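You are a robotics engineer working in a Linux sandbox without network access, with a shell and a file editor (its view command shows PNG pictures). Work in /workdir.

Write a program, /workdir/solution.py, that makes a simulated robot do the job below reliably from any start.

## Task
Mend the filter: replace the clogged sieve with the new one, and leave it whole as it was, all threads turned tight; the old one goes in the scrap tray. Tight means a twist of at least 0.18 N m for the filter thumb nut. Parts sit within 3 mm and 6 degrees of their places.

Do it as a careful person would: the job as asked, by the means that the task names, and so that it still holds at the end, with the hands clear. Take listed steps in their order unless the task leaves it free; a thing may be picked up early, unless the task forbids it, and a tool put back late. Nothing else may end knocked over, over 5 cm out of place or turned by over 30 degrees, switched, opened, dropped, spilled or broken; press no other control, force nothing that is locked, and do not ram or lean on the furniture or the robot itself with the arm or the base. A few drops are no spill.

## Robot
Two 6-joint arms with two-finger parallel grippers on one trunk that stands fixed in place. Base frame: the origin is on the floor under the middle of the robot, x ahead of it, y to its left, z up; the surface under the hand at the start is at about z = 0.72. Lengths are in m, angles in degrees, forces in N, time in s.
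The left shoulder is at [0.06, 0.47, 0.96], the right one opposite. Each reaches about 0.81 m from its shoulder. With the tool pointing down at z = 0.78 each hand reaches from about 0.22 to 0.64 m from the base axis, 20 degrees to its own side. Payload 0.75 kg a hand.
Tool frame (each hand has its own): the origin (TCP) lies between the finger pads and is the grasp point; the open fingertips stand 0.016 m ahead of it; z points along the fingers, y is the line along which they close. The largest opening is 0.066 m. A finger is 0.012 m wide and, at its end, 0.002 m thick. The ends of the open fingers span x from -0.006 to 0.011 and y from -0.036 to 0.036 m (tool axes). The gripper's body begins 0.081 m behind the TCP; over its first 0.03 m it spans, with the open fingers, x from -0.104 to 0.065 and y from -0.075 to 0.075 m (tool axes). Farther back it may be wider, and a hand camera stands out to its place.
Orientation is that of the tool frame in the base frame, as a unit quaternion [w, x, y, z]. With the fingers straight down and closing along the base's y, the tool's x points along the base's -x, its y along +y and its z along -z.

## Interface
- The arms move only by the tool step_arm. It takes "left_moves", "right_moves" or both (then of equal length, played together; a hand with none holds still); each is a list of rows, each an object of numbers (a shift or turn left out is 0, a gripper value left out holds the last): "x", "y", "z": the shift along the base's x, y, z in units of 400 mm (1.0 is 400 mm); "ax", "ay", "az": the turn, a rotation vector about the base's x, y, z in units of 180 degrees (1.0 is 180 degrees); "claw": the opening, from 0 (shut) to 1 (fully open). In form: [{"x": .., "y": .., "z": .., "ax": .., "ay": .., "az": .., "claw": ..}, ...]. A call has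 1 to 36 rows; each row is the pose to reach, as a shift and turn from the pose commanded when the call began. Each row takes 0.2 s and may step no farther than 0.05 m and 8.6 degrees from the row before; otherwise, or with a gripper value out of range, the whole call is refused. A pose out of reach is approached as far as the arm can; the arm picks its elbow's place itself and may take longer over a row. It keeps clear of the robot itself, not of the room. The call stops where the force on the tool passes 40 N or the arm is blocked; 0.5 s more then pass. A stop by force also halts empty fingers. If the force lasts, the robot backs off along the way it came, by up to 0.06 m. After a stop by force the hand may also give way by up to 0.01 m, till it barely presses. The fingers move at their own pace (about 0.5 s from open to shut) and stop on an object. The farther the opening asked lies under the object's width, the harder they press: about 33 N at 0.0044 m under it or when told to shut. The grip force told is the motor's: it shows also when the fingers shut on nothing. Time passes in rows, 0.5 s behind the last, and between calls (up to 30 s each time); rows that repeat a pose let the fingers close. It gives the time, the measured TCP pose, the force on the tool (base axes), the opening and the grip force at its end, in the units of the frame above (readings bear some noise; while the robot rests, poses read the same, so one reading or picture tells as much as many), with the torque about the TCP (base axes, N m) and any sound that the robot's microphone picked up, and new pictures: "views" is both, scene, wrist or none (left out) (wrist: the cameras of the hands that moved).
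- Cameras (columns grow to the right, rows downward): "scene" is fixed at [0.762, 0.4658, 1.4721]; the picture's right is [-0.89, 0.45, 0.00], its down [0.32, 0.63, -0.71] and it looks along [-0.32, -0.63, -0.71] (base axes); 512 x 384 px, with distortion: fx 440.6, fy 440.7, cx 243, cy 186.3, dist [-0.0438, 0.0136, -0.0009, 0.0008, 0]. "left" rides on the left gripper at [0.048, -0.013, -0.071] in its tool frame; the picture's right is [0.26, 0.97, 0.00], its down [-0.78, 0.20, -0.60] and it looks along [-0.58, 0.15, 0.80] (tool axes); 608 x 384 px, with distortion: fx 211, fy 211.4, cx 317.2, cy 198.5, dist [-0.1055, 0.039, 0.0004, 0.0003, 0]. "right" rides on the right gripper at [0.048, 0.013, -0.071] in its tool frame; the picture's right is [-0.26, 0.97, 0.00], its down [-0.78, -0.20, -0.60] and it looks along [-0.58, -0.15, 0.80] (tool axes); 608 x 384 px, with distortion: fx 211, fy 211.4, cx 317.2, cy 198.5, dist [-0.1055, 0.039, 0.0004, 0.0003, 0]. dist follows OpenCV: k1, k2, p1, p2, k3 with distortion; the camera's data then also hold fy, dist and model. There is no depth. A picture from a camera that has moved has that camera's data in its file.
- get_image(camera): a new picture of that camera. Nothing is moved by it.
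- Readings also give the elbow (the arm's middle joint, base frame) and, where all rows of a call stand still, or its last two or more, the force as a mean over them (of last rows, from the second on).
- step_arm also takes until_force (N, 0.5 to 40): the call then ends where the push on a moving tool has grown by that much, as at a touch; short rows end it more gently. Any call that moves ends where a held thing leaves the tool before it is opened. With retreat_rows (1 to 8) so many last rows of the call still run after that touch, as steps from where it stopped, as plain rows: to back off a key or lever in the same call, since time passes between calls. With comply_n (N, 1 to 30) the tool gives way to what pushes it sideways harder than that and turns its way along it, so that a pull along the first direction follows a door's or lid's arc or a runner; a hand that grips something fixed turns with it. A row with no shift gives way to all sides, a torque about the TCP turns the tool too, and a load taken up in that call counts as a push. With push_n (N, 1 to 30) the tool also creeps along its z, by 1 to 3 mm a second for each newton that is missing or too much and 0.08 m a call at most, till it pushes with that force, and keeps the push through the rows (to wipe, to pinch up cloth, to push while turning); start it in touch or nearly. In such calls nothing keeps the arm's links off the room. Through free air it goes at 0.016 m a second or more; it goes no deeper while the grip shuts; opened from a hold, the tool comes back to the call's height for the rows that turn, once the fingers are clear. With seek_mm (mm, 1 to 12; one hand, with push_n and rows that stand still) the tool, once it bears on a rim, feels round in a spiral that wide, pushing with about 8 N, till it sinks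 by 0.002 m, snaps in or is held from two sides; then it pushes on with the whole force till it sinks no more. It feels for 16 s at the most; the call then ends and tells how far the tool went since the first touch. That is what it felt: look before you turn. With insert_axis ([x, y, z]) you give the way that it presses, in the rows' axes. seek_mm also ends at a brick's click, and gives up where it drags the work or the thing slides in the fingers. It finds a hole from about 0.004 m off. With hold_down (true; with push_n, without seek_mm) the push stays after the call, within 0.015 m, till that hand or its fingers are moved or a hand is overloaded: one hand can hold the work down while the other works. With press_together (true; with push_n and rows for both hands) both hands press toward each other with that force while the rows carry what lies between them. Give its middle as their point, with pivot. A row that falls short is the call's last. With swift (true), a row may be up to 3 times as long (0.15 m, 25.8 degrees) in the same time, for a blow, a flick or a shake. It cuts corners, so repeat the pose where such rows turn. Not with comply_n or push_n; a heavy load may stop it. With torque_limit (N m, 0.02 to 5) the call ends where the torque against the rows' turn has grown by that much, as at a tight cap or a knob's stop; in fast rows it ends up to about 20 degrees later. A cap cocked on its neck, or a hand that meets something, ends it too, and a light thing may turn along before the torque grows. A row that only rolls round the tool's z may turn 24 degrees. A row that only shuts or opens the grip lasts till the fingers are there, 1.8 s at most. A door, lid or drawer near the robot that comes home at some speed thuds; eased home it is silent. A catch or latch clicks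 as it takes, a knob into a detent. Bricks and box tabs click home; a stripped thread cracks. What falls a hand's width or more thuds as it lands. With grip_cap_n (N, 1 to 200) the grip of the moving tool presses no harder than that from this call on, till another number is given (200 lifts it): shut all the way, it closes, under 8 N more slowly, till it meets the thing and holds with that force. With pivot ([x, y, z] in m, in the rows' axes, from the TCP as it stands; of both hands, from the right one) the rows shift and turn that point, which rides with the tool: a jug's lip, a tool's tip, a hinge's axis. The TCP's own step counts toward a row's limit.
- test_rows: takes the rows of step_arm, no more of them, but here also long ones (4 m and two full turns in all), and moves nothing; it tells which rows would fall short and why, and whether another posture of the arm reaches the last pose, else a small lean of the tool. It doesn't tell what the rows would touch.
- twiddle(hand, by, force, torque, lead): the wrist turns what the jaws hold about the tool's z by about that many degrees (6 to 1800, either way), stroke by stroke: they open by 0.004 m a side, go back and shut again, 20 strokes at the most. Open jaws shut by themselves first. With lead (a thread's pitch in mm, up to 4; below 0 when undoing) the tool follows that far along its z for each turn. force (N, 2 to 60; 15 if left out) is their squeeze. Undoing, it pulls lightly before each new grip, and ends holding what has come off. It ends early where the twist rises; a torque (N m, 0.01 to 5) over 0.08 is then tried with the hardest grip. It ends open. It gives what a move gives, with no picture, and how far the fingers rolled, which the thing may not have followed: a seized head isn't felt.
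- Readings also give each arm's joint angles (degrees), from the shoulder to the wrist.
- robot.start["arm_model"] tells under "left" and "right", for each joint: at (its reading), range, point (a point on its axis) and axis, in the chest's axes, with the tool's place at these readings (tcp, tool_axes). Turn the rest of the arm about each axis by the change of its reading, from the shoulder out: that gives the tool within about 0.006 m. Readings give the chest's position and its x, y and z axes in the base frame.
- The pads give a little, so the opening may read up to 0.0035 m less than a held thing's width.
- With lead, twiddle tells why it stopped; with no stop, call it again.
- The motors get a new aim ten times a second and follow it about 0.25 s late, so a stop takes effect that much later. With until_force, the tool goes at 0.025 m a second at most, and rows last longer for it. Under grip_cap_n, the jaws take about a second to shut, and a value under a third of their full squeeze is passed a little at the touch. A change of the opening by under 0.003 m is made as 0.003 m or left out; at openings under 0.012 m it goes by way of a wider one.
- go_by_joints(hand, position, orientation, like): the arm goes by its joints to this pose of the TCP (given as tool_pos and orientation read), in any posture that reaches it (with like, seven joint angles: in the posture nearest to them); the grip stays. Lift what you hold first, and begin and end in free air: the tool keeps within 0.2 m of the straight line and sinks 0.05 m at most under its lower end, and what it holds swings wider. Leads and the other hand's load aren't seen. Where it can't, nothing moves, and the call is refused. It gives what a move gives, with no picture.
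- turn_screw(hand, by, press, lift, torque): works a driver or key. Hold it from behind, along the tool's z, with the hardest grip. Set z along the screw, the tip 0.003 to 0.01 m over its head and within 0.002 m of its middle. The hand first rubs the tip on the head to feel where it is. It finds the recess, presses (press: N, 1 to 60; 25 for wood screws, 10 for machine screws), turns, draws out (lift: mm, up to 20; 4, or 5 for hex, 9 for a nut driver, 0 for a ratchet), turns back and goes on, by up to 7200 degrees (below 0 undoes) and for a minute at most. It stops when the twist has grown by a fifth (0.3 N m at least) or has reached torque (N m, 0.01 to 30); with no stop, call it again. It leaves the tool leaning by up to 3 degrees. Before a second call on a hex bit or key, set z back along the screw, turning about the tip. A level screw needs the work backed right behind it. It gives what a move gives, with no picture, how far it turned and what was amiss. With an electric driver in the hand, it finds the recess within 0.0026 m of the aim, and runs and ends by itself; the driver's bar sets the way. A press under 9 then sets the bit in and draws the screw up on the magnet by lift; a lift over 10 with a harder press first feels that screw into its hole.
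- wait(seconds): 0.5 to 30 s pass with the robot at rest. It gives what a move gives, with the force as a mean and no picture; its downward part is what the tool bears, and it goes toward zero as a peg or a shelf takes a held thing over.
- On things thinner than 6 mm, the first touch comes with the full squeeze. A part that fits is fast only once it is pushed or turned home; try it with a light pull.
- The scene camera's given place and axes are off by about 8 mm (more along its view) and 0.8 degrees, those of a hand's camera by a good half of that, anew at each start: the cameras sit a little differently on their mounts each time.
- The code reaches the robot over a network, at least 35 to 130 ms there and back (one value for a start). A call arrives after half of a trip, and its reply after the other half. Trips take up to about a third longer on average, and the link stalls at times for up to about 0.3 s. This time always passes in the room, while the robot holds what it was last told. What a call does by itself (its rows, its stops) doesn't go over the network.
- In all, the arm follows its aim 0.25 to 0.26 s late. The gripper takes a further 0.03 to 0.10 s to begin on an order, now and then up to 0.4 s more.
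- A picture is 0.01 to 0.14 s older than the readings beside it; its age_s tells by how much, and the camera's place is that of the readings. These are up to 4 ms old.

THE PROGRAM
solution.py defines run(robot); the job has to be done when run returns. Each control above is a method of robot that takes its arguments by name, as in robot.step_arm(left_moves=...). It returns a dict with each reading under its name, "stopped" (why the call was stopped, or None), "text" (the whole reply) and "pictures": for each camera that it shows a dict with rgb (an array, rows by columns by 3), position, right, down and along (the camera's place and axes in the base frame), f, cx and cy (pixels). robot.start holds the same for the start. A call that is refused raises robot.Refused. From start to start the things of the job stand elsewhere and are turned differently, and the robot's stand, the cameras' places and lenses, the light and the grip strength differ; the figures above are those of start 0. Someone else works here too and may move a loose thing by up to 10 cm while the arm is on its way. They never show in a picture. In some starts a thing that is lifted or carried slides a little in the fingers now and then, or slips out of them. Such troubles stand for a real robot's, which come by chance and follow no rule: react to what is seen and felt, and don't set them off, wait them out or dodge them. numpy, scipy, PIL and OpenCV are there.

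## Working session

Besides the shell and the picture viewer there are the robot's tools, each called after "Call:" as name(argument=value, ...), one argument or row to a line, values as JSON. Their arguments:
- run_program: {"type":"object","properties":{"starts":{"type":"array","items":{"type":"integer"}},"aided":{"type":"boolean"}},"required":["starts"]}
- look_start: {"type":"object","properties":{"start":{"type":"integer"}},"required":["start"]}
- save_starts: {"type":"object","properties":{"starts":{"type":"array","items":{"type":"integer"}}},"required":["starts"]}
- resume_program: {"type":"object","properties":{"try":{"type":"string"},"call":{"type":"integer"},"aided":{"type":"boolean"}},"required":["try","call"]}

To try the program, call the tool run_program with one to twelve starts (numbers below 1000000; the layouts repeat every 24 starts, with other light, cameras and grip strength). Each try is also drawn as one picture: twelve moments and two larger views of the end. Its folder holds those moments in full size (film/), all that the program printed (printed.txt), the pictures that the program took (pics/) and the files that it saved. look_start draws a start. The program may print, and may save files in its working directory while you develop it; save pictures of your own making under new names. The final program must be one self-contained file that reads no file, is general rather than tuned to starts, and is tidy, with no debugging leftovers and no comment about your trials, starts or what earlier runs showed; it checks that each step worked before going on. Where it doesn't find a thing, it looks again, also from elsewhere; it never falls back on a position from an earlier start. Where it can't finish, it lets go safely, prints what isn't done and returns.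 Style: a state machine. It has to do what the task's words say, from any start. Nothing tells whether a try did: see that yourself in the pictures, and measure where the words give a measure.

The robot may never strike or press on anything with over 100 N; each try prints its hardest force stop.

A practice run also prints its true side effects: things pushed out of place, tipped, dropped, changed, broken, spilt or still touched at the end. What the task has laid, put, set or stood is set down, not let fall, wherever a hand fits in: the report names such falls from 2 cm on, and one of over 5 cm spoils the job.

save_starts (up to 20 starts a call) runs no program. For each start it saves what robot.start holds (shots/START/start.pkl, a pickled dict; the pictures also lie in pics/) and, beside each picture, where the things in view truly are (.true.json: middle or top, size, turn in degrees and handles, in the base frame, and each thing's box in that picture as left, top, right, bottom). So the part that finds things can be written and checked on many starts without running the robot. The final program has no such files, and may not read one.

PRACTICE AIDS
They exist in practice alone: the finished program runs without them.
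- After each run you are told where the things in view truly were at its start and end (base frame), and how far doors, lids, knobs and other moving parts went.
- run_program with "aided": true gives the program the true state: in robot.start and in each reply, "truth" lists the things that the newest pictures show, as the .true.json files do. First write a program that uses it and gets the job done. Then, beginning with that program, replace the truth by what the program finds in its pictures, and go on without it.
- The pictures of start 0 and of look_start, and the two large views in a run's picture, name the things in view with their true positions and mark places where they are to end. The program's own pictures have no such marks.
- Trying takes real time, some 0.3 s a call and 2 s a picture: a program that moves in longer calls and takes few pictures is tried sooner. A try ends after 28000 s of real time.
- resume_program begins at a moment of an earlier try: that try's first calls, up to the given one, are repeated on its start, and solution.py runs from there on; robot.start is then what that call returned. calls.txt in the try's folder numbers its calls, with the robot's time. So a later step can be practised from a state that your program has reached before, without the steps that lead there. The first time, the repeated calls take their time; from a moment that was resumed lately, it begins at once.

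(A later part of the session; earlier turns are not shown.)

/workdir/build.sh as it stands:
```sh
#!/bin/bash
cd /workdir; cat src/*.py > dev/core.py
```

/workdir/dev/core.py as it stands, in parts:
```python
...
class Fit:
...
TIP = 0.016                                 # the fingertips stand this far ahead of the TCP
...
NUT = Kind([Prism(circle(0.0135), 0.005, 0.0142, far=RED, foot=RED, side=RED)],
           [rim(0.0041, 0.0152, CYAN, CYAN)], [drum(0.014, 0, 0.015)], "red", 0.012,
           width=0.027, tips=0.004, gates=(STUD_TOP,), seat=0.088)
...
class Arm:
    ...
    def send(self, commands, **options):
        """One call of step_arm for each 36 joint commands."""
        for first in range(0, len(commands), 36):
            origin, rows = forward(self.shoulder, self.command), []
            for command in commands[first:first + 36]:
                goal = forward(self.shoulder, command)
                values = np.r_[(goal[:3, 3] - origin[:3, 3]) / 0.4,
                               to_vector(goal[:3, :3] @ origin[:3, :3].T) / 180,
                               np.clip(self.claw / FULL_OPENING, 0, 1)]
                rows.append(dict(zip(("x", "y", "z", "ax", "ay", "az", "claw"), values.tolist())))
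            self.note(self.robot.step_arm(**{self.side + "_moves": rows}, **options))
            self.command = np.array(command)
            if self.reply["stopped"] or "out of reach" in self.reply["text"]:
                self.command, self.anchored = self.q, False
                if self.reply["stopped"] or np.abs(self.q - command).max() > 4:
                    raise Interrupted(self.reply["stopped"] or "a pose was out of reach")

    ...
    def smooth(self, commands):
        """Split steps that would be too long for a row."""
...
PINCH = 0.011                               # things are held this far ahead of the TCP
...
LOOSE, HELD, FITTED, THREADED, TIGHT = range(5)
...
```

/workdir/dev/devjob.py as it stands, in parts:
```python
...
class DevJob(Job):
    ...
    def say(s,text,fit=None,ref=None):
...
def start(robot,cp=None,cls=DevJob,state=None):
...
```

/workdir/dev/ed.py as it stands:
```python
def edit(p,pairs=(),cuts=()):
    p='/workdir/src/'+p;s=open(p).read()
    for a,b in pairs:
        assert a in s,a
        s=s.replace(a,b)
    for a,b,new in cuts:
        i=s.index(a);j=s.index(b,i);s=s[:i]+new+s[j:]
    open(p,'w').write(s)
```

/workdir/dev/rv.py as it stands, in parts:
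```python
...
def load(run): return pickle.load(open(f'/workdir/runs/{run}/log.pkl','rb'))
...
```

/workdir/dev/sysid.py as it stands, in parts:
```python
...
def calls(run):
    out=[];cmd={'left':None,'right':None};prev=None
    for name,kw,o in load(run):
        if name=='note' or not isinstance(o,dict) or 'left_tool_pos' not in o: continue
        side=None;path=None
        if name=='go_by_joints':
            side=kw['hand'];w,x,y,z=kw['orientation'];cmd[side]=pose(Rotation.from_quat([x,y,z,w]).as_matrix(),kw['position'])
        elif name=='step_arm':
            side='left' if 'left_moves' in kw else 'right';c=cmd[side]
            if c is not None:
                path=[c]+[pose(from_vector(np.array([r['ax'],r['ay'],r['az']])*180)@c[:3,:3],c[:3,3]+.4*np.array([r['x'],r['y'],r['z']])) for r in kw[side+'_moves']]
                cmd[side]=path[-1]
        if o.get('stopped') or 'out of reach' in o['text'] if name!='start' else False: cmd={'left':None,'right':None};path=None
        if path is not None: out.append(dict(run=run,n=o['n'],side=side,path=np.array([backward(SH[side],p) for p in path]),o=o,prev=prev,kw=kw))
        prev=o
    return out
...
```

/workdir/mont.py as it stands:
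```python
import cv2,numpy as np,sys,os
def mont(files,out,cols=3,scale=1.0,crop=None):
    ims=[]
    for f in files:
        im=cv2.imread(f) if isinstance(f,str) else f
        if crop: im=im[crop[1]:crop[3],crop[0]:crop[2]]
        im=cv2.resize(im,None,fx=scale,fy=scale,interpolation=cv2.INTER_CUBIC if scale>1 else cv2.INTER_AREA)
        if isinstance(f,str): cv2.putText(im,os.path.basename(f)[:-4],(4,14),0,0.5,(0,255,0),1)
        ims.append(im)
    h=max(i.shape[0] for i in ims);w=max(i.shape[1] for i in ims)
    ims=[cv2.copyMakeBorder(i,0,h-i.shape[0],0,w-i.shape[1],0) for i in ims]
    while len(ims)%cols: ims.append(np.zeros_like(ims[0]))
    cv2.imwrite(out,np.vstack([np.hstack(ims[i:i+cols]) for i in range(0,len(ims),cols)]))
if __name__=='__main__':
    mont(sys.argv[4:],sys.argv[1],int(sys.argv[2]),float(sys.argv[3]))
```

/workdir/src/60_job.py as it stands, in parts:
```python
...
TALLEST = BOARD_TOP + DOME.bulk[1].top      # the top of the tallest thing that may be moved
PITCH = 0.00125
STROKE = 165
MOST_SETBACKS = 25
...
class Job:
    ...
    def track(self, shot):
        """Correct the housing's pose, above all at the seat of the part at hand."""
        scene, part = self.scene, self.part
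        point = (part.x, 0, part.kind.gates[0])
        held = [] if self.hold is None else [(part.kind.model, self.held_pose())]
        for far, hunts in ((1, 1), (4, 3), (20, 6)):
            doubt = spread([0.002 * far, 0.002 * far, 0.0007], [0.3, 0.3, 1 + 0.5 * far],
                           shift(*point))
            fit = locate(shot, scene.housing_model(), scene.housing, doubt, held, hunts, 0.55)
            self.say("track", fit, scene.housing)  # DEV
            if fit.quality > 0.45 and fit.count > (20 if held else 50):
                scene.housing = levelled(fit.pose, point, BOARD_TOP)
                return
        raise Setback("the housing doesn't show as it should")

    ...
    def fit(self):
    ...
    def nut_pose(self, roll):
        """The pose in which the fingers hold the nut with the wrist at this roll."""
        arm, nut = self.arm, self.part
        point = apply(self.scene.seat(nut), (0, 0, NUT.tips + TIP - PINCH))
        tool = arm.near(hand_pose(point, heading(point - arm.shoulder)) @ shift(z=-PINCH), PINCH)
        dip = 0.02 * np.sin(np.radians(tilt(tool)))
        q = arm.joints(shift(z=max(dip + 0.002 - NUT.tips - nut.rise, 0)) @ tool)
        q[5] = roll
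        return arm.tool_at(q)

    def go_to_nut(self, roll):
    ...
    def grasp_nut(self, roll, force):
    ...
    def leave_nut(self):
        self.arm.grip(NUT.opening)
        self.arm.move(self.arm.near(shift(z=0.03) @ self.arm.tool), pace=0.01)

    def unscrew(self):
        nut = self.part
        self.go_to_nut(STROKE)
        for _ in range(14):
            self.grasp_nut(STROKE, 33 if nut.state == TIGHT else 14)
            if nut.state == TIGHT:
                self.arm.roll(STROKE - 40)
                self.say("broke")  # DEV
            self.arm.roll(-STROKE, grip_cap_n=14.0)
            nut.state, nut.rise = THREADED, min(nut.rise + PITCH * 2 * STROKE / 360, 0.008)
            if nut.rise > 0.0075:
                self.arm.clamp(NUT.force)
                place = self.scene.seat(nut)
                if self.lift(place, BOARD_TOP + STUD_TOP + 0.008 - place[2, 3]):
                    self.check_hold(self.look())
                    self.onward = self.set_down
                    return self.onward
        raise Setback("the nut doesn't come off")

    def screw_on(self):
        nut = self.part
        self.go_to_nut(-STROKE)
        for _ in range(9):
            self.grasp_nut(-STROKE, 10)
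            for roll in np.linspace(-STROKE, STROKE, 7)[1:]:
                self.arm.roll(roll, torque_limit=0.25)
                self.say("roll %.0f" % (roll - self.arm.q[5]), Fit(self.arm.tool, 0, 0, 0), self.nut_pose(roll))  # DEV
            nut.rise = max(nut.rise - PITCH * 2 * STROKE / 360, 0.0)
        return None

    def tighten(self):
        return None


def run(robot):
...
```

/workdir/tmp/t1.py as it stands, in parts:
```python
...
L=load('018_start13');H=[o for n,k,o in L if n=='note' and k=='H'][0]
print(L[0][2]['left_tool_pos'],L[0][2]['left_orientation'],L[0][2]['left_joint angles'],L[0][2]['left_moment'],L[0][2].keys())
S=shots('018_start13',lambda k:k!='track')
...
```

View /workdir/tmp/o.png

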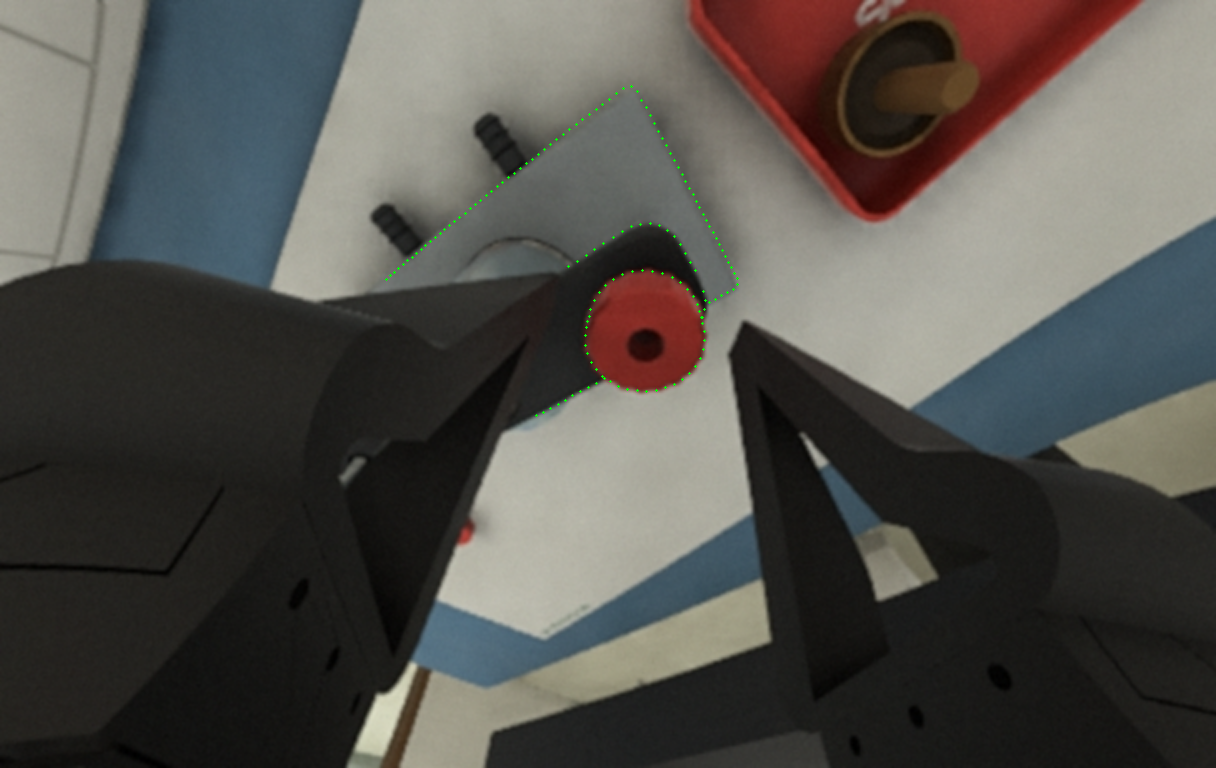

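```bash
cd /workdir && python3 - <<'E'
import sys;sys.path.insert(0,'dev')
from ed import edit
edit('60_job.py',[("""        for far, hunts in ((1, 1), (4, 3), (20, 6)):""","""        for far, hunts, needed in ((1, 1, 0.45), (4, 3, 0.45), (20, 6, 0.5), (0.6, 0, 0.3)):"""),
("fit.quality > 0.45 and fit.count > (20 if held else 50)","fit.quality > needed and fit.count > (20 if held else 50)")])
E
./build.sh; cat > solution.py <<'E'
import sys;sys.path.insert(0,'/workdir/dev')
from devjob import *
class J(DevJob):
    def screw_on(s):
        nut=s.part;a=s.arm
        s.go_to_nut(-STROKE)
        for k in range(9):
            s.grasp_nut(-STROKE,8)
            for roll in np.linspace(-STROKE,STROKE,7)[1:]:
                a.send(a.smooth([np.r_[a.command[:5],roll]])+[np.r_[a.command[:5],roll]]*2)
                s.say('roll %.0f lag %.2f'%(roll,roll-a.q[5]),Fit(a.tool,0,0,0),s.nut_pose(roll))
            nut.rise=max(nut.rise-PITCH*2*STROKE/360,0.0)
        return None
def run(robot): start(robot,cp='036_start3/cp/0610_screw_on.pkl',cls=J)
E
```

```text
(no output)
```

Call:
resume_program(
  try="036_start3",
  call=610,
  aided=true,
)

```text
start 3: the program ran to its end; ended at 1080 s after 166 calls; force stops 0; side effects: sf nut1 is still touched; picture: runs/037_start3/film.png
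truly, at the start (base frame, m): filter housing middle [0.508, 0.137, 0.78], turned -99.0 degrees; new sieve middle [0.408, 0.401, 0.755], turned -83.0 degrees; baffle ring middle [0.497, 0.139, 0.775], turned -99.0 degrees; filter dome middle [0.497, 0.139, 0.782], turned -99.0 degrees; clamp bar middle [0.497, 0.139, 0.81], turned -99.0 degrees; filter thumb nut middle [0.506, 0.198, 0.823], turned -99.0 degrees; filter thumb nut middle [0.487, 0.08, 0.823], turned -99.0 degrees; scrap tray top [0.485, -0.048, 0.732], turned -83.0 degrees; filter service board middle [0.438, 0.162, 0.724], turned -83.0 degrees; scrap tray middle [0.485, -0.048, 0.74], turned -83.0 degrees
truly, at the end (base frame, m): filter housing middle [0.5, 0.135, 0.78], turned -105.0 degrees; baffle ring middle [0.489, 0.139, 0.775], turned -104.0 degrees; filter dome middle [0.489, 0.139, 0.782], turned -104.0 degrees; clamp bar middle [0.489, 0.138, 0.813], turned -105.0 degrees; filter thumb nut middle [0.419, 0.319, 0.735], turned -134.0 degrees; filter thumb nut middle [0.473, 0.08, 0.821], turned 131.0 degrees; clogged sieve middle [0.463, -0.018, 0.759], turned -121.0 degrees; scrap tray top [0.485, -0.048, 0.732], turned -83.0 degrees; filter service board middle [0.438, 0.162, 0.724], turned -83.0 degrees; scrap tray middle [0.485, -0.048, 0.74], turned -83.0 degrees; filter leaflet middle [0.751, 0.289, 0.853], turned -90.0 degrees; cassette set-up board middle [0.66, 0.16, 0.525], turned -90.0 degrees
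== 610 t850 screw_on thumb nut -0.06 [1s]
```

```bash
cd /workdir && grep -v "track\|^==" runs/037_start3/log.txt | sed 's/q0.00 n0//; s/[][,()]/ /g' | tr -s ' ' | cut -c1-150
```

```text
 615 l examine thumb nut q0.89 n66 -0.2 -0.4 0.0 | -0.1 0.1 0.0 o45.1 F 0.2 -0.8 2.6 Mz 0.12 0.483 0.08 0.831 164.0 0 
 622 l grasped 0.8 o27.3 F 12.1 -10.7 1.1 Mz -0.04 0.483 0.08 0.831 164.0 0 
 623 l roll -110 lag 0.40 -0.8 0.5 0.4 | 0.6 -0.0 -0.3 o27.3 F 5.8 -3.5 0.0 Mz 0.1 0.483 0.08 0.831 110.0 0 
 624 l roll -55 lag 0.70 -0.0 0.6 0.5 | 0.4 -0.5 -0.7 o27.3 F -3.1 2.1 1.0 Mz 0.14 0.483 0.08 0.831 55.0 0 
 625 l roll 0 lag 0.30 0.7 -0.5 0.7 | -0.1 -0.4 -0.2 o27.3 F 6.6 -5.7 -0.5 Mz 0.14 0.482 0.08 0.83 0.0 0 
 626 l roll 55 lag 0.60 -0.2 -1.4 0.9 | -0.5 -0.1 -0.4 o27.3 F -12.8 11.2 0.6 Mz 0.11 0.482 0.08 0.83 -55.0 0 
 627 l roll 110 lag 0.50 -1.7 -1.1 1.1 | -0.1 0.3 -0.3 o27.3 F 6.8 -5.5 -1.8 Mz 0.09 0.482 0.08 0.83 -110.0 0 
 628 l roll 165 lag 0.70 -2.1 0.4 1.3 | 0.3 0.3 -0.4 o27.3 F 2.5 -3.3 0.0 Mz 0.09 0.482 0.08 0.83 -165.0 0 
 633 l examine thumb nut q0.89 n66 0.0 -0.1 0.0 | -0.2 0.0 0.0 o45.5 F 8.5 -6.8 0.5 Mz -0.08 0.482 0.08 0.83 -165.0 0 
 640 l grasped 0.7 o25.9 F 8.6 -7.8 2.3 Mz -0.04 0.482 0.08 0.83 -165.0 0 
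 641 l roll -110 lag 0.40 -1.0 0.9 2.4 | 0.2 -0.3 -0.3 o25.9 F -4.4 3.8 -0.1 Mz 0.11 0.482 0.08 0.83 140.0 0 
 642 l roll -55 lag 0.40 0.5 0.9 2.2 | -0.2 -0.4 -0.2 o25.9 F -9.9 8.4 0.1 Mz 0.11 0.481 0.08 0.829 84.0 0 
 643 l roll 0 lag 0.30 0.9 -0.4 2.1 | -0.4 0.0 -0.0 o25.5 F -3.5 3.3 0.6 Mz 0.13 0.481 0.08 0.829 28.0 0 
 644 l roll 55 lag 0.80 0.0 -1.2 2.2 | -0.3 0.5 -0.5 o25.5 F 5.3 -5.3 -0.1 Mz 0.13 0.481 0.08 0.829 -26.0 0 
 645 l roll 110 lag 0.50 -1.0 -1.1 2.3 | 0.1 0.5 -0.2 o25.5 F -1.2 1.1 0.1 Mz 0.14 0.481 0.08 0.829 -82.0 0 
 646 l roll 165 lag 0.50 -1.6 -0.1 2.4 | 0.5 0.1 -0.2 o25.5 F -13.3 12.4 -0.2 Mz 0.17 0.481 0.08 0.829 -137.0 0 
 651 l examine thumb nut q0.88 n66 0.0 -0.0 0.2 | -0.1 0.1 -0.0 o45.5 F 2.0 -1.1 -1.4 Mz -0.09 0.481 0.08 0.829 -137.0 0 
 663 l grasped 2.0 o26.9 F 13.0 -11.8 1.7 Mz -0.02 0.481 0.08 0.829 -137.0 0 
 664 l roll -110 lag 0.30 0.2 0.7 3.4 | 0.5 -0.4 0.0 o25.9 F -3.6 3.1 -2.0 Mz 0.11 0.481 0.08 0.828 175.0 0 
 665 l roll -55 lag 0.60 0.2 0.5 3.3 | -0.1 -0.7 -0.3 o25.5 F -8.3 8.0 0.5 Mz 0.13 0.481 0.08 0.828 124.0 0 
 666 l roll 0 lag 0.40 0.4 -0.2 3.4 | -0.6 -0.3 -0.1 o25.5 F -7.8 7.6 -0.2 Mz 0.1 0.481 0.08 0.828 70.0 0 
 667 l roll 55 lag 0.60 0.0 -0.7 3.5 | -0.6 0.3 -0.2 o25.5 F -1.5 1.5 -1.1 Mz 0.11 0.481 0.08 0.828 15.0 0 
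 668 l roll 110 lag 0.40 -0.6 -0.5 3.6 | 0.0 0.6 -0.0 o25.5 F -3.1 3.1 -0.5 Mz 0.1 0.481 0.08 0.828 -40.0 0 
 669 l roll 165 lag 0.80 -0.7 0.1 3.8 | 0.5 0.3 -0.5 o25.5 F 10.1 -10.1 2.3 Mz 0.12 0.481 0.08 0.828 -94.0 0 
 674 l examine thumb nut q0.85 n66 0.1 -0.0 0.0 | -0.1 0.1 -0.0 o45.5 F -3.3 3.2 -0.4 Mz -0.09 0.481 0.08 0.828 -94.0 0 
 679 l grasped 0.9 o27.3 F 12.8 -10.7 2.0 Mz -0.04 0.481 0.08 0.828 -94.0 0 
 680 l roll -110 lag 0.80 0.7 0.1 0.4 | 0.3 -0.6 -0.4 o27.3 F 12.7 -10.9 2.3 Mz 0.14 0.481 0.08 0.827 -148.0 0 
 681 l roll -55 lag 0.50 0.6 -0.1 0.5 | -0.4 -0.5 -0.1 o26.9 F 10.1 -9.2 1.2 Mz 0.09 0.481 0.08 0.827 157.0 0 
 682 l roll 0 lag 0.50 0.8 -0.1 0.8 | -0.6 0.2 -0.2 o26.9 F 7.8 -6.9 0.2 Mz 0.07 0.481 0.08 0.827 103.0 0 
 683 l roll 55 lag 0.40 0.9 -0.4 0.9 | -0.3 0.7 -0.1 o26.6 F -10.8 9.8 -4.2 Mz 0.11 0.481 0.08 0.827 49.0 0 
 684 l roll 110 lag 0.40 1.7 -0.1 -0.2 | 0.2 0.9 -0.1 o25.5 F -2.5 2.4 -0.7 Mz -0.01 0.481 0.08 0.827 2.0 0 
 685 l roll 165 lag 0.50 1.3 0.4 -0.4 | 0.7 0.6 -0.1 o25.5 F 0.4 -0.2 -0.2 Mz 0.09 0.481 0.08 0.826 -52.0 0 
 690 l examine thumb nut q0.81 n66 -0.1 -0.1 0.0 | -0.0 0.0 0.0 o44.4 F 4.7 -5.1 0.0 Mz -0.06 0.481 0.08 0.826 -52.0 0 
 701 l grasped 0.9 o27.3 F -10.1 9.7 0.3 Mz -0.04 0.481 0.08 0.826 -52.0 0 
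 702 l roll -110 lag 0.40 0.1 0.5 0.5 | 0.7 -0.8 0.2 o27.3 F -4.8 4.6 -1.0 Mz 0.1 0.481 0.08 0.826 -107.0 0 
 703 l roll -55 lag 0.50 0.5 0.2 0.5 | -0.3 -1.0 0.1 o27.3 F -12.4 11.6 0.1 Mz 0.12 0.481 0.08 0.826 -162.0 0 
 704 l roll 0 lag 0.40 0.4 -0.3 0.5 | -1.0 -0.1 0.2 o27.3 F -12.9 12.4 0.3 Mz 0.13 0.481 0.08 0.826 144.0 0 
 705 l roll 55 lag 0.40 -0.0 -0.4 0.7 | -0.7 0.8 0.2 o27.3 F 13.6 -12.3 1.7 Mz 0.11 0.481 0.08 0.826 89.0 0 
 706 l roll 110 lag 0.80 -0.2 -0.2 0.7 | 0.3 1.3 -0.1 o27.3 F 12.5 -12.3 1.9 Mz 0.17 0.481 0.08 0.825 35.0 0 
 707 l roll 165 lag 0.50 -0.4 0.2 0.9 | 1.1 0.6 0.2 o27.3 F -1.4 1.0 0.3 Mz 0.14 0.481 0.08 0.825 -20.0 0 
 712 l examine thumb nut q0.85 n66 0.0 -0.1 0.0 | -0.1 0.0 -0.0 o45.1 F -1.7 2.7 -1.0 Mz -0.04 0.481 0.08 0.825 -20.0 0 
 719 l grasped 0.4 o26.9 F 1.5 -1.0 0.2 Mz -0.05 0.481 0.08 0.825 -20.0 0 
 720 l roll -110 lag 0.40 0.6 0.7 2.9 | 0.6 -0.1 -0.1 o26.9 F -3.8 3.3 -0.1 Mz 0.14 0.481 0.08 0.825 -75.0 0 
 721 l roll -55 lag 0.50 1.3 0.5 3.1 | 0.2 -0.3 -0.4 o26.9 F -6.1 5.2 -0.2 Mz 0.12 0.481 0.08 0.825 -130.0 0 
 722 l roll 0 lag 0.40 1.4 -0.2 3.4 | -0.2 -0.2 -0.3 o26.9 F 0.1 -1.0 0.1 Mz 0.18 0.481 0.08 0.825 175.0 0 
 723 l roll 55 lag 0.50 1.5 -0.8 2.9 | -0.3 0.3 -0.3 o26.9 F -12.8 11.9 -0.5 Mz 0.19 0.481 0.08 0.825 120.0 0 
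 724 l roll 110 lag 0.50 0.8 -0.9 2.7 | -0.1 0.7 -0.3 o26.9 F -9.4 8.3 0.4 Mz 0.13 0.481 0.08 0.824 64.0 0 
 725 l roll 165 lag 0.70 0.2 -0.1 3.2 | 0.4 0.7 -0.4 o26.9 F 9.4 -8.1 0.3 Mz 0.14 0.48 0.08 0.824 9.0 0 
 730 l examine thumb nut q0.90 n66 0.0 -0.0 0.1 | -0.0 0.0 0.0 o44.8 F 3.2 -2.5 -0.9 Mz -0.07 0.48 0.08 0.824 9.0 0 
 737 l grasped 0.9 o25.5 F 11.3 -10.6 1.2 Mz -0.07 0.48 0.08 0.824 10.0 0 
 738 l roll -110 lag 0.50 -0.6 0.8 1.9 | 0.4 -0.2 -0.4 o25.5 F 12.3 -11.8 1.6 Mz 0.13 0.48 0.08 0.824 -45.0 0 
 739 l roll -55 lag 0.50 0.3 0.9 2.0 | 0.2 -0.4 -0.4 o25.5 F 0.8 0.1 -0.1 Mz 0.11 0.48 0.08 0.824 -100.0 0 
 740 l roll 0 lag 0.40 1.0 -0.1 2.1 | -0.2 -0.2 -0.3 o25.5 F -12.5 10.8 -0.4 Mz 0.11 0.48 0.08 0.824 -155.0 0 
 741 l roll 55 lag 0.40 0.1 -1.9 2.2 | -0.1 0.2 -0.2 o25.5 F -10.8 9.3 0.4 Mz 0.13 0.479 0.08 0.823 151.0 0 
 742 l roll 110 lag 0.70 -1.4 -1.2 2.5 | 0.1 0.2 -0.5 o25.5 F 1.3 -0.5 -0.6 Mz 0.16 0.479 0.08 0.823 96.0 0 
 743 l roll 165 lag 0.60 -1.9 0.3 2.6 | 0.3 0.0 -0.4 o25.5 F -2.3 0.7 -0.8 Mz 0.14 0.479 0.08 0.823 41.0 0 
 748 l examine thumb nut q0.85 n66 0.2 0.1 0.1 | -0.0 -0.0 0.0 o45.5 F 7.1 -5.7 1.4 Mz -0.07 0.479 0.08 0.823 41.0 0 
 755 l grasped 1.0 o27.3 F 11.4 -11.2 0.9 Mz -0.08 0.479 0.08 0.823 41.0 0 
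 756 l roll -110 lag 0.70 -0.4 0.5 3.1 | 0.8 -0.3 -0.4 o27.3 F 12.9 -12.2 1.0 Mz 0.11 0.479 0.08 0.823 -13.0 0 
 757 l roll -55 lag 0.30 0.1 0.6 3.1 | 0.3 -0.7 -0.1 o27.3 F 6.4 -5.3 -0.4 Mz 0.14 0.479 0.08 0.823 -69.0 0 
 758 l roll 0 lag 0.20 1.5 0.2 3.3 | -0.2 -0.4 -0.1 o26.6 F -9.1 7.9 0.0 Mz 0.07 0.479 0.08 0.822 -120.0 0 
 759 l roll 55 lag 0.20 2.9 -0.6 2.8 | -0.4 0.2 -0.2 o25.5 F -1.8 2.9 0.4 Mz 0.12 0.479 0.08 0.822 -164.0 0 
 760 l roll 110 lag 0.60 0.9 -1.6 3.1 | -0.1 0.7 -0.4 o25.5 F -2.4 3.1 0.4 Mz 0.16 0.477 0.08 0.822 141.0 0 
 761 l roll 165 lag 0.60 -0.6 0.9 2.9 | 0.3 0.7 -0.3 o25.5 F 3.5 -3.7 0.3 Mz 0.1 0.476 0.08 0.822 86.0 0 
 766 l examine thumb nut q0.81 n66 -0.0 0.1 -0.1 | -0.1 -0.0 0.0 o45.5 F 7.7 -6.9 -1.0 Mz -0.1 0.476 0.08 0.822 86.0 0 
 770 l grasped 0.6 o26.9 F 8.0 -6.4 0.4 Mz -0.05 0.476 0.08 0.822 86.0 0 
 771 l roll -110 lag 0.60 -0.6 1.5 2.0 | 0.5 -0.3 -0.4 o26.9 F 9.7 -8.8 0.2 Mz 0.14 0.476 0.08 0.822 32.0 0 
 772 l roll -55 lag 0.30 0.7 1.2 2.1 | 0.2 -0.5 -0.1 o26.9 F 3.5 -2.7 0.3 Mz 0.13 0.476 0.08 0.822 -23.0 0 
 773 l roll 0 lag 0.30 1.2 -0.3 2.4 | -0.2 -0.5 -0.1 o26.9 F 12.1 -10.8 -0.1 Mz 0.07 0.476 0.08 0.821 -77.0 0 
 774 l roll 55 lag 0.50 3.0 -1.3 2.5 | -0.3 0.4 -0.4 o25.5 F 7.8 -6.5 -0.7 Mz 0.09 0.476 0.08 0.821 -119.0 0 
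 775 l roll 110 lag 0.60 0.6 -2.2 2.4 | -0.1 0.6 -0.4 o25.5 F -7.7 8.0 0.5 Mz 0.12 0.475 0.08 0.821 -174.0 0 
 776 l roll 165 lag 0.80 -1.6 0.9 2.7 | 0.2 0.5 -0.5 o25.5 F 9.7 -9.3 0.2 Mz 0.16 0.473 0.08 0.821 131.0 0 
```

```bash
cd /workdir && cat > tmp/v.py <<'E'
import sys;sys.path.insert(0,'/workdir/dev')
from rv import *
for name,kw,o in load('037_start3'):
    if isinstance(o,dict) and name=='step_arm' and (o['n']>=746 or 635<o['n']<647):
        tr={t['name'][-7:]:(t['centre'],t['yaw'],t['tilt']) for t in o['truth'] if 'centre' in t and any(w in t['name'] for w in('housing','bar'))}
        print(o['n'],len(kw['left_moves']),o['left_tool_pos'],o['left_joint angles'],'o',o['left_opening'],'g',o['left_grip_force'],o['left_moment'],str(tr).replace(' ',''))
E
python3 tmp/v.py | sed 's/[][,()]/ /g' | tr -s ' '
```

```text
636 1 0.4824 0.0793 0.8465 42.4 54.1 0.0 43.8 1.1 82.0 165.1 o 0.0455 g 0.1 0.03 -0.09 -0.04 {'housing': 0.505 0.136 0.78 -102.0 0 'ampbar': 0.494 0.138 0.81 -102.0 0 }
637 1 0.4825 0.0791 0.8454 42.4 54.1 0.0 44.0 1.1 81.7 165.4 o 0.0455 g 0.1 0.1 0.04 -0.1 {'housing': 0.505 0.136 0.78 -102.0 0 'ampbar': 0.494 0.138 0.81 -102.0 0 }
638 1 0.4818 0.0795 0.8434 42.4 54.1 0.0 44.4 1.1 81.4 165.2 o 0.0455 g 0.1 0.09 0.02 0.09 {'housing': 0.505 0.136 0.78 -102.0 0 'ampbar': 0.494 0.138 0.81 -102.0 0 }
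639 3 0.4815 0.0807 0.8416 42.4 54.1 0.0 44.7 1.0 81.4 165.2 o 0.0262 g 6.2 -0.04 -0.01 -0.08 {'housing': 0.505 0.136 0.78 -102.0 0 'ampbar': 0.494 0.138 0.81 -102.0 0 }
640 3 0.4816 0.0807 0.8415 42.4 54.1 0.0 44.7 1.0 81.4 165.2 o 0.0259 g 5.3 0.22 0.11 -0.04 {'housing': 0.505 0.136 0.78 -102.0 0 'ampbar': 0.494 0.138 0.81 -102.0 0 }
641 5 0.4818 0.081 0.8415 42.3 53.9 0.0 45.1 1.0 80.9 110.4 o 0.0259 g 5.3 -0.08 -0.08 0.11 {'housing': 0.505 0.136 0.78 -102.0 0 'ampbar': 0.494 0.138 0.81 -102.0 0 }
642 5 0.4816 0.0805 0.8417 42.4 54.1 0.0 44.8 1.0 81.2 55.4 o 0.0259 g 4.3 -0.08 -0.11 0.11 {'housing': 0.504 0.136 0.78 -102.0 0 'ampbar': 0.494 0.138 0.81 -102.0 0 }
643 5 0.4814 0.08 0.8418 42.5 54.1 0.0 44.6 1.0 81.4 0.3 o 0.0255 g 8.6 -0.06 -0.17 0.13 {'housing': 0.504 0.136 0.78 -102.0 0 'ampbar': 0.494 0.138 0.81 -102.0 0 }
644 5 0.4811 0.0799 0.8417 42.5 54.2 0.0 44.6 0.9 81.4 -54.2 o 0.0255 g 9.0 -0.04 -0.02 0.13 {'housing': 0.504 0.136 0.78 -102.0 0 'ampbar': 0.494 0.138 0.81 -102.0 0 }
645 5 0.4809 0.0802 0.8416 42.5 54.0 0.0 45.1 0.9 81.1 -109.5 o 0.0255 g 9.0 -0.1 -0.19 0.14 {'housing': 0.504 0.136 0.78 -102.0 0 'ampbar': 0.494 0.138 0.81 -102.0 0 }
646 5 0.4809 0.0805 0.8415 42.5 54.0 0.0 45.0 0.9 81.2 -164.5 o 0.0255 g 9.1 -0.17 -0.19 0.17 {'housing': 0.504 0.136 0.78 -102.0 0 'ampbar': 0.494 0.138 0.81 -102.0 0 }
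746 3 0.479 0.0808 0.8403 42.5 53.7 0.0 45.9 1.0 80.7 -164.7 o 0.0455 g 0.0 -0.09 -0.01 -0.04 {'housing': 0.503 0.136 0.78 -103.0 0 'ampbar': 0.493 0.138 0.81 -103.0 1 }
747 15 0.4797 0.0797 0.8428 42.5 53.7 0.0 45.4 1.1 80.9 164.4 o 0.0455 g 0.0 -0.02 0.05 -0.07 {'housing': 0.503 0.136 0.78 -103.0 0 'ampbar': 0.493 0.138 0.81 -103.0 1 }
749 1 0.4803 0.0792 0.8387 42.5 53.8 0.0 45.9 1.1 80.0 164.9 o 0.0455 g 0.0 0.1 0.03 -0.07 {'housing': 0.503 0.136 0.78 -103.0 0 'ampbar': 0.493 0.138 0.81 -103.0 1 }
750 1 0.4792 0.0804 0.8346 42.5 53.9 0.0 46.5 1.1 79.6 164.9 o 0.0455 g 0.0 0.08 0.04 -0.08 {'housing': 0.503 0.136 0.78 -103.0 0 'ampbar': 0.493 0.138 0.81 -103.0 1 }
751 1 0.4789 0.0807 0.8369 42.5 53.7 0.0 46.6 1.1 79.8 165.4 o 0.0455 g 0.0 -0.09 -0.07 -0.06 {'housing': 0.503 0.136 0.78 -103.0 0 'ampbar': 0.493 0.138 0.81 -103.0 1 }
752 1 0.4795 0.0799 0.8361 42.5 53.5 0.0 47.0 1.1 79.1 165.2 o 0.0455 g 0.0 0.13 0.02 0.07 {'housing': 0.503 0.136 0.78 -103.0 0 'ampbar': 0.493 0.138 0.81 -103.0 1 }
753 3 0.4791 0.0805 0.8342 42.6 53.5 0.0 47.4 1.0 78.8 165.2 o 0.0304 g 0.1 -0.15 -0.01 -0.06 {'housing': 0.503 0.136 0.78 -103.0 0 'ampbar': 0.493 0.138 0.81 -103.0 1 }
754 3 0.4792 0.0807 0.8342 42.6 53.3 0.0 47.7 1.0 78.6 165.2 o 0.0273 g 8.0 0.06 0.13 -0.05 {'housing': 0.503 0.136 0.78 -103.0 0 'ampbar': 0.493 0.138 0.81 -103.0 1 }
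755 3 0.4792 0.0807 0.8342 42.6 53.3 0.0 47.7 1.0 78.5 165.2 o 0.0273 g 8.0 0.03 0.16 -0.08 {'housing': 0.503 0.136 0.78 -103.0 0 'ampbar': 0.493 0.138 0.81 -103.0 1 }
756 5 0.4793 0.0807 0.8339 42.6 53.2 0.0 48.0 0.9 78.3 110.7 o 0.0273 g 8.6 0.08 0.14 0.11 {'housing': 0.503 0.136 0.78 -103.0 0 'ampbar': 0.493 0.138 0.811 -103.0 2 }
757 5 0.4794 0.0807 0.8339 42.5 53.2 0.0 48.0 1.0 78.2 55.3 o 0.0273 g 8.5 0.09 0.0 0.14 {'housing': 0.503 0.136 0.78 -103.0 0 'ampbar': 0.493 0.138 0.811 -103.0 2 }
758 5 0.4787 0.0813 0.8338 42.5 53.2 0.0 48.0 1.2 78.5 0.2 o 0.0266 g 6.4 -0.09 -0.14 0.07 {'housing': 0.503 0.136 0.78 -103.0 0 'ampbar': 0.493 0.138 0.811 -103.0 2 }
759 5 0.4794 0.0831 0.8342 42.4 53.2 0.0 47.9 1.0 78.8 -54.8 o 0.0255 g 7.9 0.14 0.0 0.12 {'housing': 0.503 0.136 0.78 -103.0 0 'ampbar': 0.493 0.138 0.811 -103.0 3 }
760 5 0.4797 0.082 0.8339 42.5 53.4 0.0 47.6 0.8 78.8 -109.4 o 0.0255 g 8.2 0.01 0.1 0.16 {'housing': 0.502 0.136 0.78 -103.0 0 'ampbar': 0.492 0.138 0.811 -103.0 3 }
761 5 0.4787 0.0796 0.8341 42.7 53.4 0.0 47.6 1.0 78.5 -164.4 o 0.0255 g 8.0 -0.1 -0.13 0.1 {'housing': 0.501 0.136 0.78 -104.0 0 'ampbar': 0.491 0.138 0.812 -104.0 4 }
762 3 0.4784 0.08 0.8327 42.7 53.4 0.0 47.9 0.9 78.3 -164.6 o 0.0455 g 0.0 0.11 0.12 -0.06 {'housing': 0.501 0.136 0.78 -104.0 0 'ampbar': 0.491 0.138 0.812 -104.0 4 }
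763 1 0.4783 0.0808 0.8378 42.7 53.1 0.0 47.4 0.8 79.2 -164.6 o 0.0455 g 0.0 -0.04 -0.1 -0.02 {'housing': 0.501 0.136 0.78 -104.0 0 'ampbar': 0.491 0.138 0.812 -104.0 4 }
764 3 0.4782 0.081 0.8367 42.7 53.1 0.0 47.7 0.8 79.0 -164.6 o 0.0455 g 0.1 0.0 0.1 -0.09 {'housing': 0.501 0.136 0.78 -104.0 0 'ampbar': 0.491 0.138 0.812 -104.0 4 }
765 15 0.4779 0.0807 0.8363 42.7 53.1 0.0 47.8 0.9 78.8 164.3 o 0.0455 g 0.1 -0.01 -0.01 -0.1 {'housing': 0.501 0.136 0.78 -104.0 0 'ampbar': 0.491 0.138 0.812 -104.0 4 }
767 1 0.4771 0.0801 0.8371 42.7 52.9 0.0 48.1 1.1 78.7 165.2 o 0.0455 g 0.0 0.05 -0.09 -0.11 {'housing': 0.501 0.136 0.78 -104.0 0 'ampbar': 0.491 0.138 0.812 -104.0 4 }
768 3 0.4763 0.0808 0.8352 42.7 52.8 0.0 48.5 1.1 78.4 165.2 o 0.0308 g 0.0 -0.1 -0.02 -0.06 {'housing': 0.501 0.136 0.78 -104.0 0 'ampbar': 0.491 0.138 0.812 -104.0 4 }
769 3 0.4762 0.081 0.8352 42.7 52.8 0.0 48.5 1.0 78.4 165.2 o 0.0269 g 7.9 -0.03 0.18 -0.09 {'housing': 0.501 0.136 0.78 -104.0 0 'ampbar': 0.491 0.138 0.812 -104.0 4 }
770 3 0.4762 0.081 0.8352 42.7 52.8 0.0 48.6 1.0 78.4 165.3 o 0.0269 g 7.9 -0.02 0.19 -0.05 {'housing': 0.501 0.136 0.78 -104.0 0 'ampbar': 0.491 0.138 0.812 -104.0 4 }
771 5 0.4765 0.0811 0.835 42.7 52.8 0.0 48.6 1.0 78.3 110.6 o 0.0269 g 7.9 0.06 0.11 0.14 {'housing': 0.501 0.136 0.78 -104.0 0 'ampbar': 0.491 0.138 0.812 -104.0 4 }
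772 5 0.4767 0.081 0.8349 42.7 52.8 0.0 48.7 1.1 78.2 55.3 o 0.0269 g 7.5 0.12 -0.06 0.13 {'housing': 0.501 0.136 0.78 -104.0 0 'ampbar': 0.491 0.138 0.812 -103.0 5 }
773 5 0.4766 0.0806 0.8347 42.7 52.7 0.0 48.8 1.2 78.1 0.3 o 0.0269 g 7.9 0.11 0.06 0.07 {'housing': 0.501 0.136 0.78 -104.0 0 'ampbar': 0.491 0.138 0.812 -103.0 5 }
774 5 0.4767 0.0831 0.8345 42.6 52.7 0.0 48.8 0.9 78.6 -54.5 o 0.0255 g 9.0 0.17 0.13 0.09 {'housing': 0.501 0.136 0.78 -104.0 0 'ampbar': 0.491 0.138 0.812 -104.0 5 }
775 5 0.4771 0.0822 0.8346 42.6 52.8 0.0 48.7 0.9 78.3 -109.4 o 0.0255 g 8.6 -0.16 -0.22 0.12 {'housing': 0.501 0.136 0.78 -104.0 0 'ampbar': 0.49 0.138 0.813 -104.0 6 }
776 5 0.4758 0.0799 0.8344 42.8 52.8 0.0 48.7 1.1 78.1 -164.2 o 0.0255 g 8.7 -0.08 0.15 0.16 {'housing': 0.5 0.135 0.78 -105.0 0 'ampbar': 0.489 0.138 0.813 -105.0 6 }
```

View /workdir/runs/037_start3/film.png

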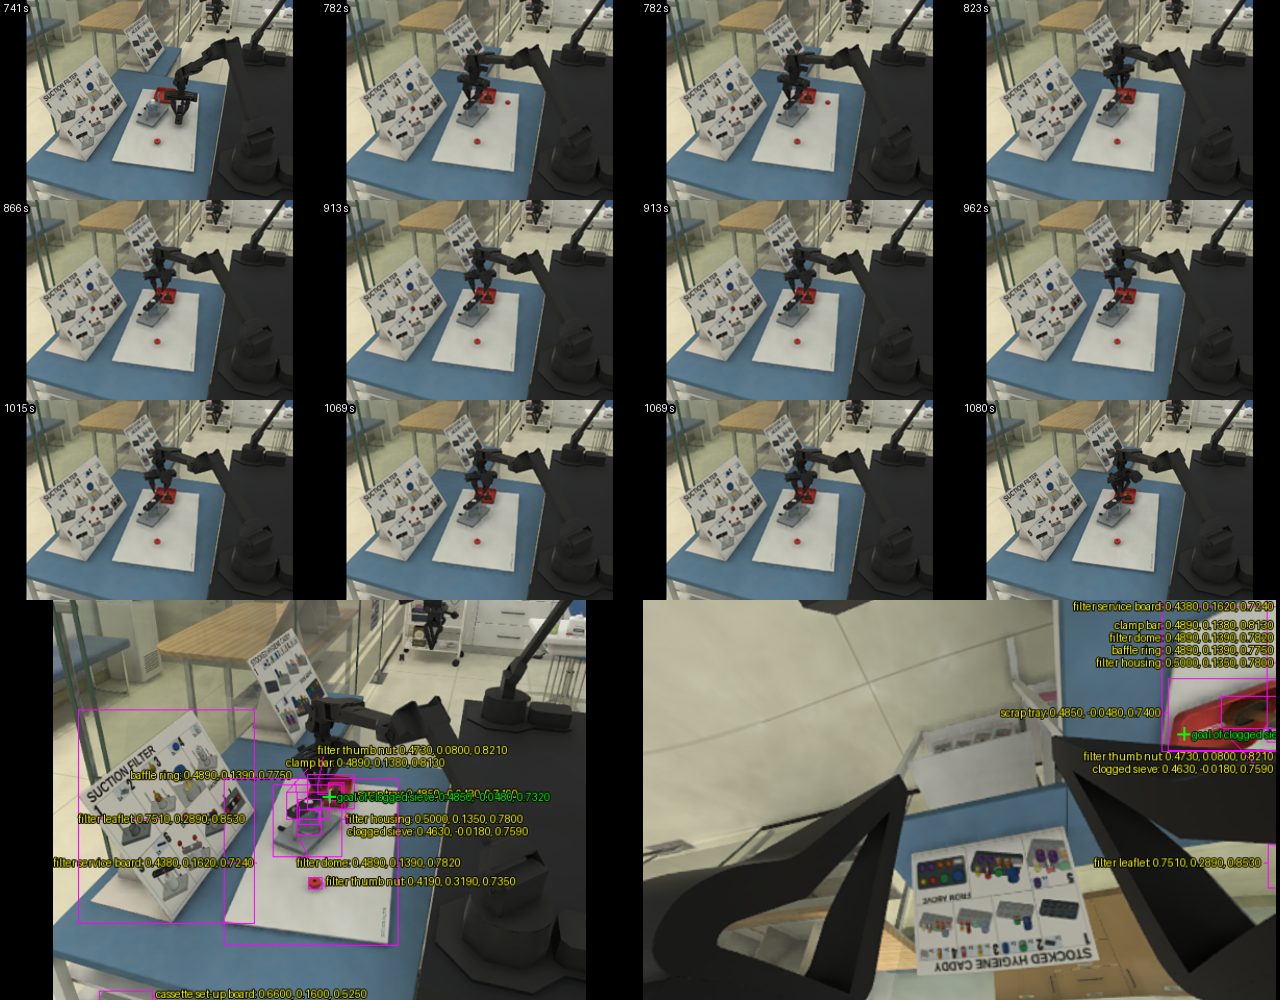

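```bash
cd /workdir && python3 - <<'E'
import sys;sys.path.insert(0,'dev')
from ed import edit
edit('60_job.py',[("""PITCH = 0.00125
""","""PITCH, THREAD = 0.00125, 0.0075             # a nut leaves its thread this far over its seat
NUT_TIPS = 0.007                            # the fingertips' height on a nut that is turned
"""),
("(0, 0, NUT.tips + TIP - PINCH))","(0, 0, NUT_TIPS + TIP - PINCH))"),
("dip + 0.002 - NUT.tips - nut.rise","dip + 0.004 - NUT_TIPS - nut.rise"),
("""            nut.state, nut.rise = THREADED, min(nut.rise + PITCH * 2 * STROKE / 360, 0.008)
            if nut.rise > 0.0075:""","""            nut.state, nut.rise = THREADED, min(nut.rise + PITCH * 2 * STROKE / 360, THREAD)
            if nut.rise == THREAD:"""),
],[("    def screw_on(self):","    def tighten(self):",'''    def screw_on(self):
        """Run a nut down to just over its seat, so that the bar stays level."""
        nut = self.part
        self.go_to_nut(-STROKE)
        while nut.rise > 0.0004:
            self.grasp_nut(-STROKE, 8)
            turn = min(2 * STROKE, (nut.rise - 0.0003) / PITCH * 360)
            self.arm.roll(turn - STROKE)
            nut.rise -= PITCH * turn / 360
            self.say("rolled", Fit(self.arm.tool, 0, 0, 0), self.nut_pose(turn - STROKE))  # DEV
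        nut.state = THREADED
        self.leave_nut()
        return self.choose

''')])
E
./build.sh; cat > solution.py <<'E'
import sys;sys.path.insert(0,'/workdir/dev')
from devjob import *
class J(DevJob):
    def screw_on(s):
        s.part.rise=min(s.part.rise,THREAD);return DevJob.screw_on(s)
    def tighten(s):
        a=s.arm
        for s.part,force,lim in ((s.scene.nuts[1],10,.45),(s.scene.nuts[0],33,.45),(s.scene.nuts[1],33,1.5)):
            s.go_to_nut(-STROKE);s.grasp_nut(-STROKE,force);roll=-STROKE;mz=0
            while roll<STROKE-10:
                roll+=10 if mz<.22 else 2
                a.send([np.r_[a.command[:5],roll]]*2)
                mz=a.reply[a.side+'_moment'][2]
                s.say('roll %.0f lag %.2f g%.1f %s'%(roll,roll-a.q[5],a.reply[a.side+'_grip_force'],a.reply.get('sound') or ''))
                if mz>lim: break
                if mz>.22:
                    s.cnt=getattr(s,'cnt',0)+1
                    if s.cnt>30: break
            s.cnt=0
            print(a.reply['text'][:700])
            s.leave_nut()
def run(robot): start(robot,cp='036_start3/cp/0610_screw_on.pkl',cls=J)
E
```

```text
(no output)
```

Call:
resume_program(
  try="036_start3",
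  call=610,
  aided=true,
)

```text
start 3: the program ran to its end; ended at 936 s after 62 calls; force stops 0; side effects: none; picture: runs/038_start3/film.png
truly, at the start (base frame, m): filter housing middle [0.508, 0.137, 0.78], turned -99.0 degrees; new sieve middle [0.408, 0.401, 0.755], turned -83.0 degrees; baffle ring middle [0.497, 0.139, 0.775], turned -99.0 degrees; filter dome middle [0.497, 0.139, 0.782], turned -99.0 degrees; clamp bar middle [0.497, 0.139, 0.81], turned -99.0 degrees; filter thumb nut middle [0.506, 0.198, 0.823], turned -99.0 degrees; filter thumb nut middle [0.487, 0.08, 0.823], turned -99.0 degrees; scrap tray top [0.485, -0.048, 0.732], turned -83.0 degrees; filter service board middle [0.438, 0.162, 0.724], turned -83.0 degrees; scrap tray middle [0.485, -0.048, 0.74], turned -83.0 degrees
truly, at the end (base frame, m): filter housing middle [0.5, 0.135, 0.78], turned -105.0 degrees; baffle ring middle [0.489, 0.137, 0.775], turned -107.0 degrees; filter dome middle [0.489, 0.138, 0.782], turned -104.0 degrees; clamp bar middle [0.489, 0.138, 0.81], turned -105.0 degrees; filter thumb nut middle [0.419, 0.318, 0.735], turned -134.0 degrees; filter thumb nut middle [0.473, 0.08, 0.826], turned -50.0 degrees; clogged sieve middle [0.463, -0.018, 0.759], turned -121.0 degrees; scrap tray top [0.485, -0.048, 0.732], turned -83.0 degrees; filter service board middle [0.438, 0.162, 0.724], turned -83.0 degrees; scrap tray middle [0.485, -0.048, 0.74], turned -83.0 degrees; filter leaflet middle [0.751, 0.289, 0.853], turned -90.0 degrees; cassette set-up board middle [0.66, 0.16, 0.525], turned -90.0 degrees
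Setback: the housing doesn't show as it should
== 672 t0 recover thumb nut -0.06 [4s]
```

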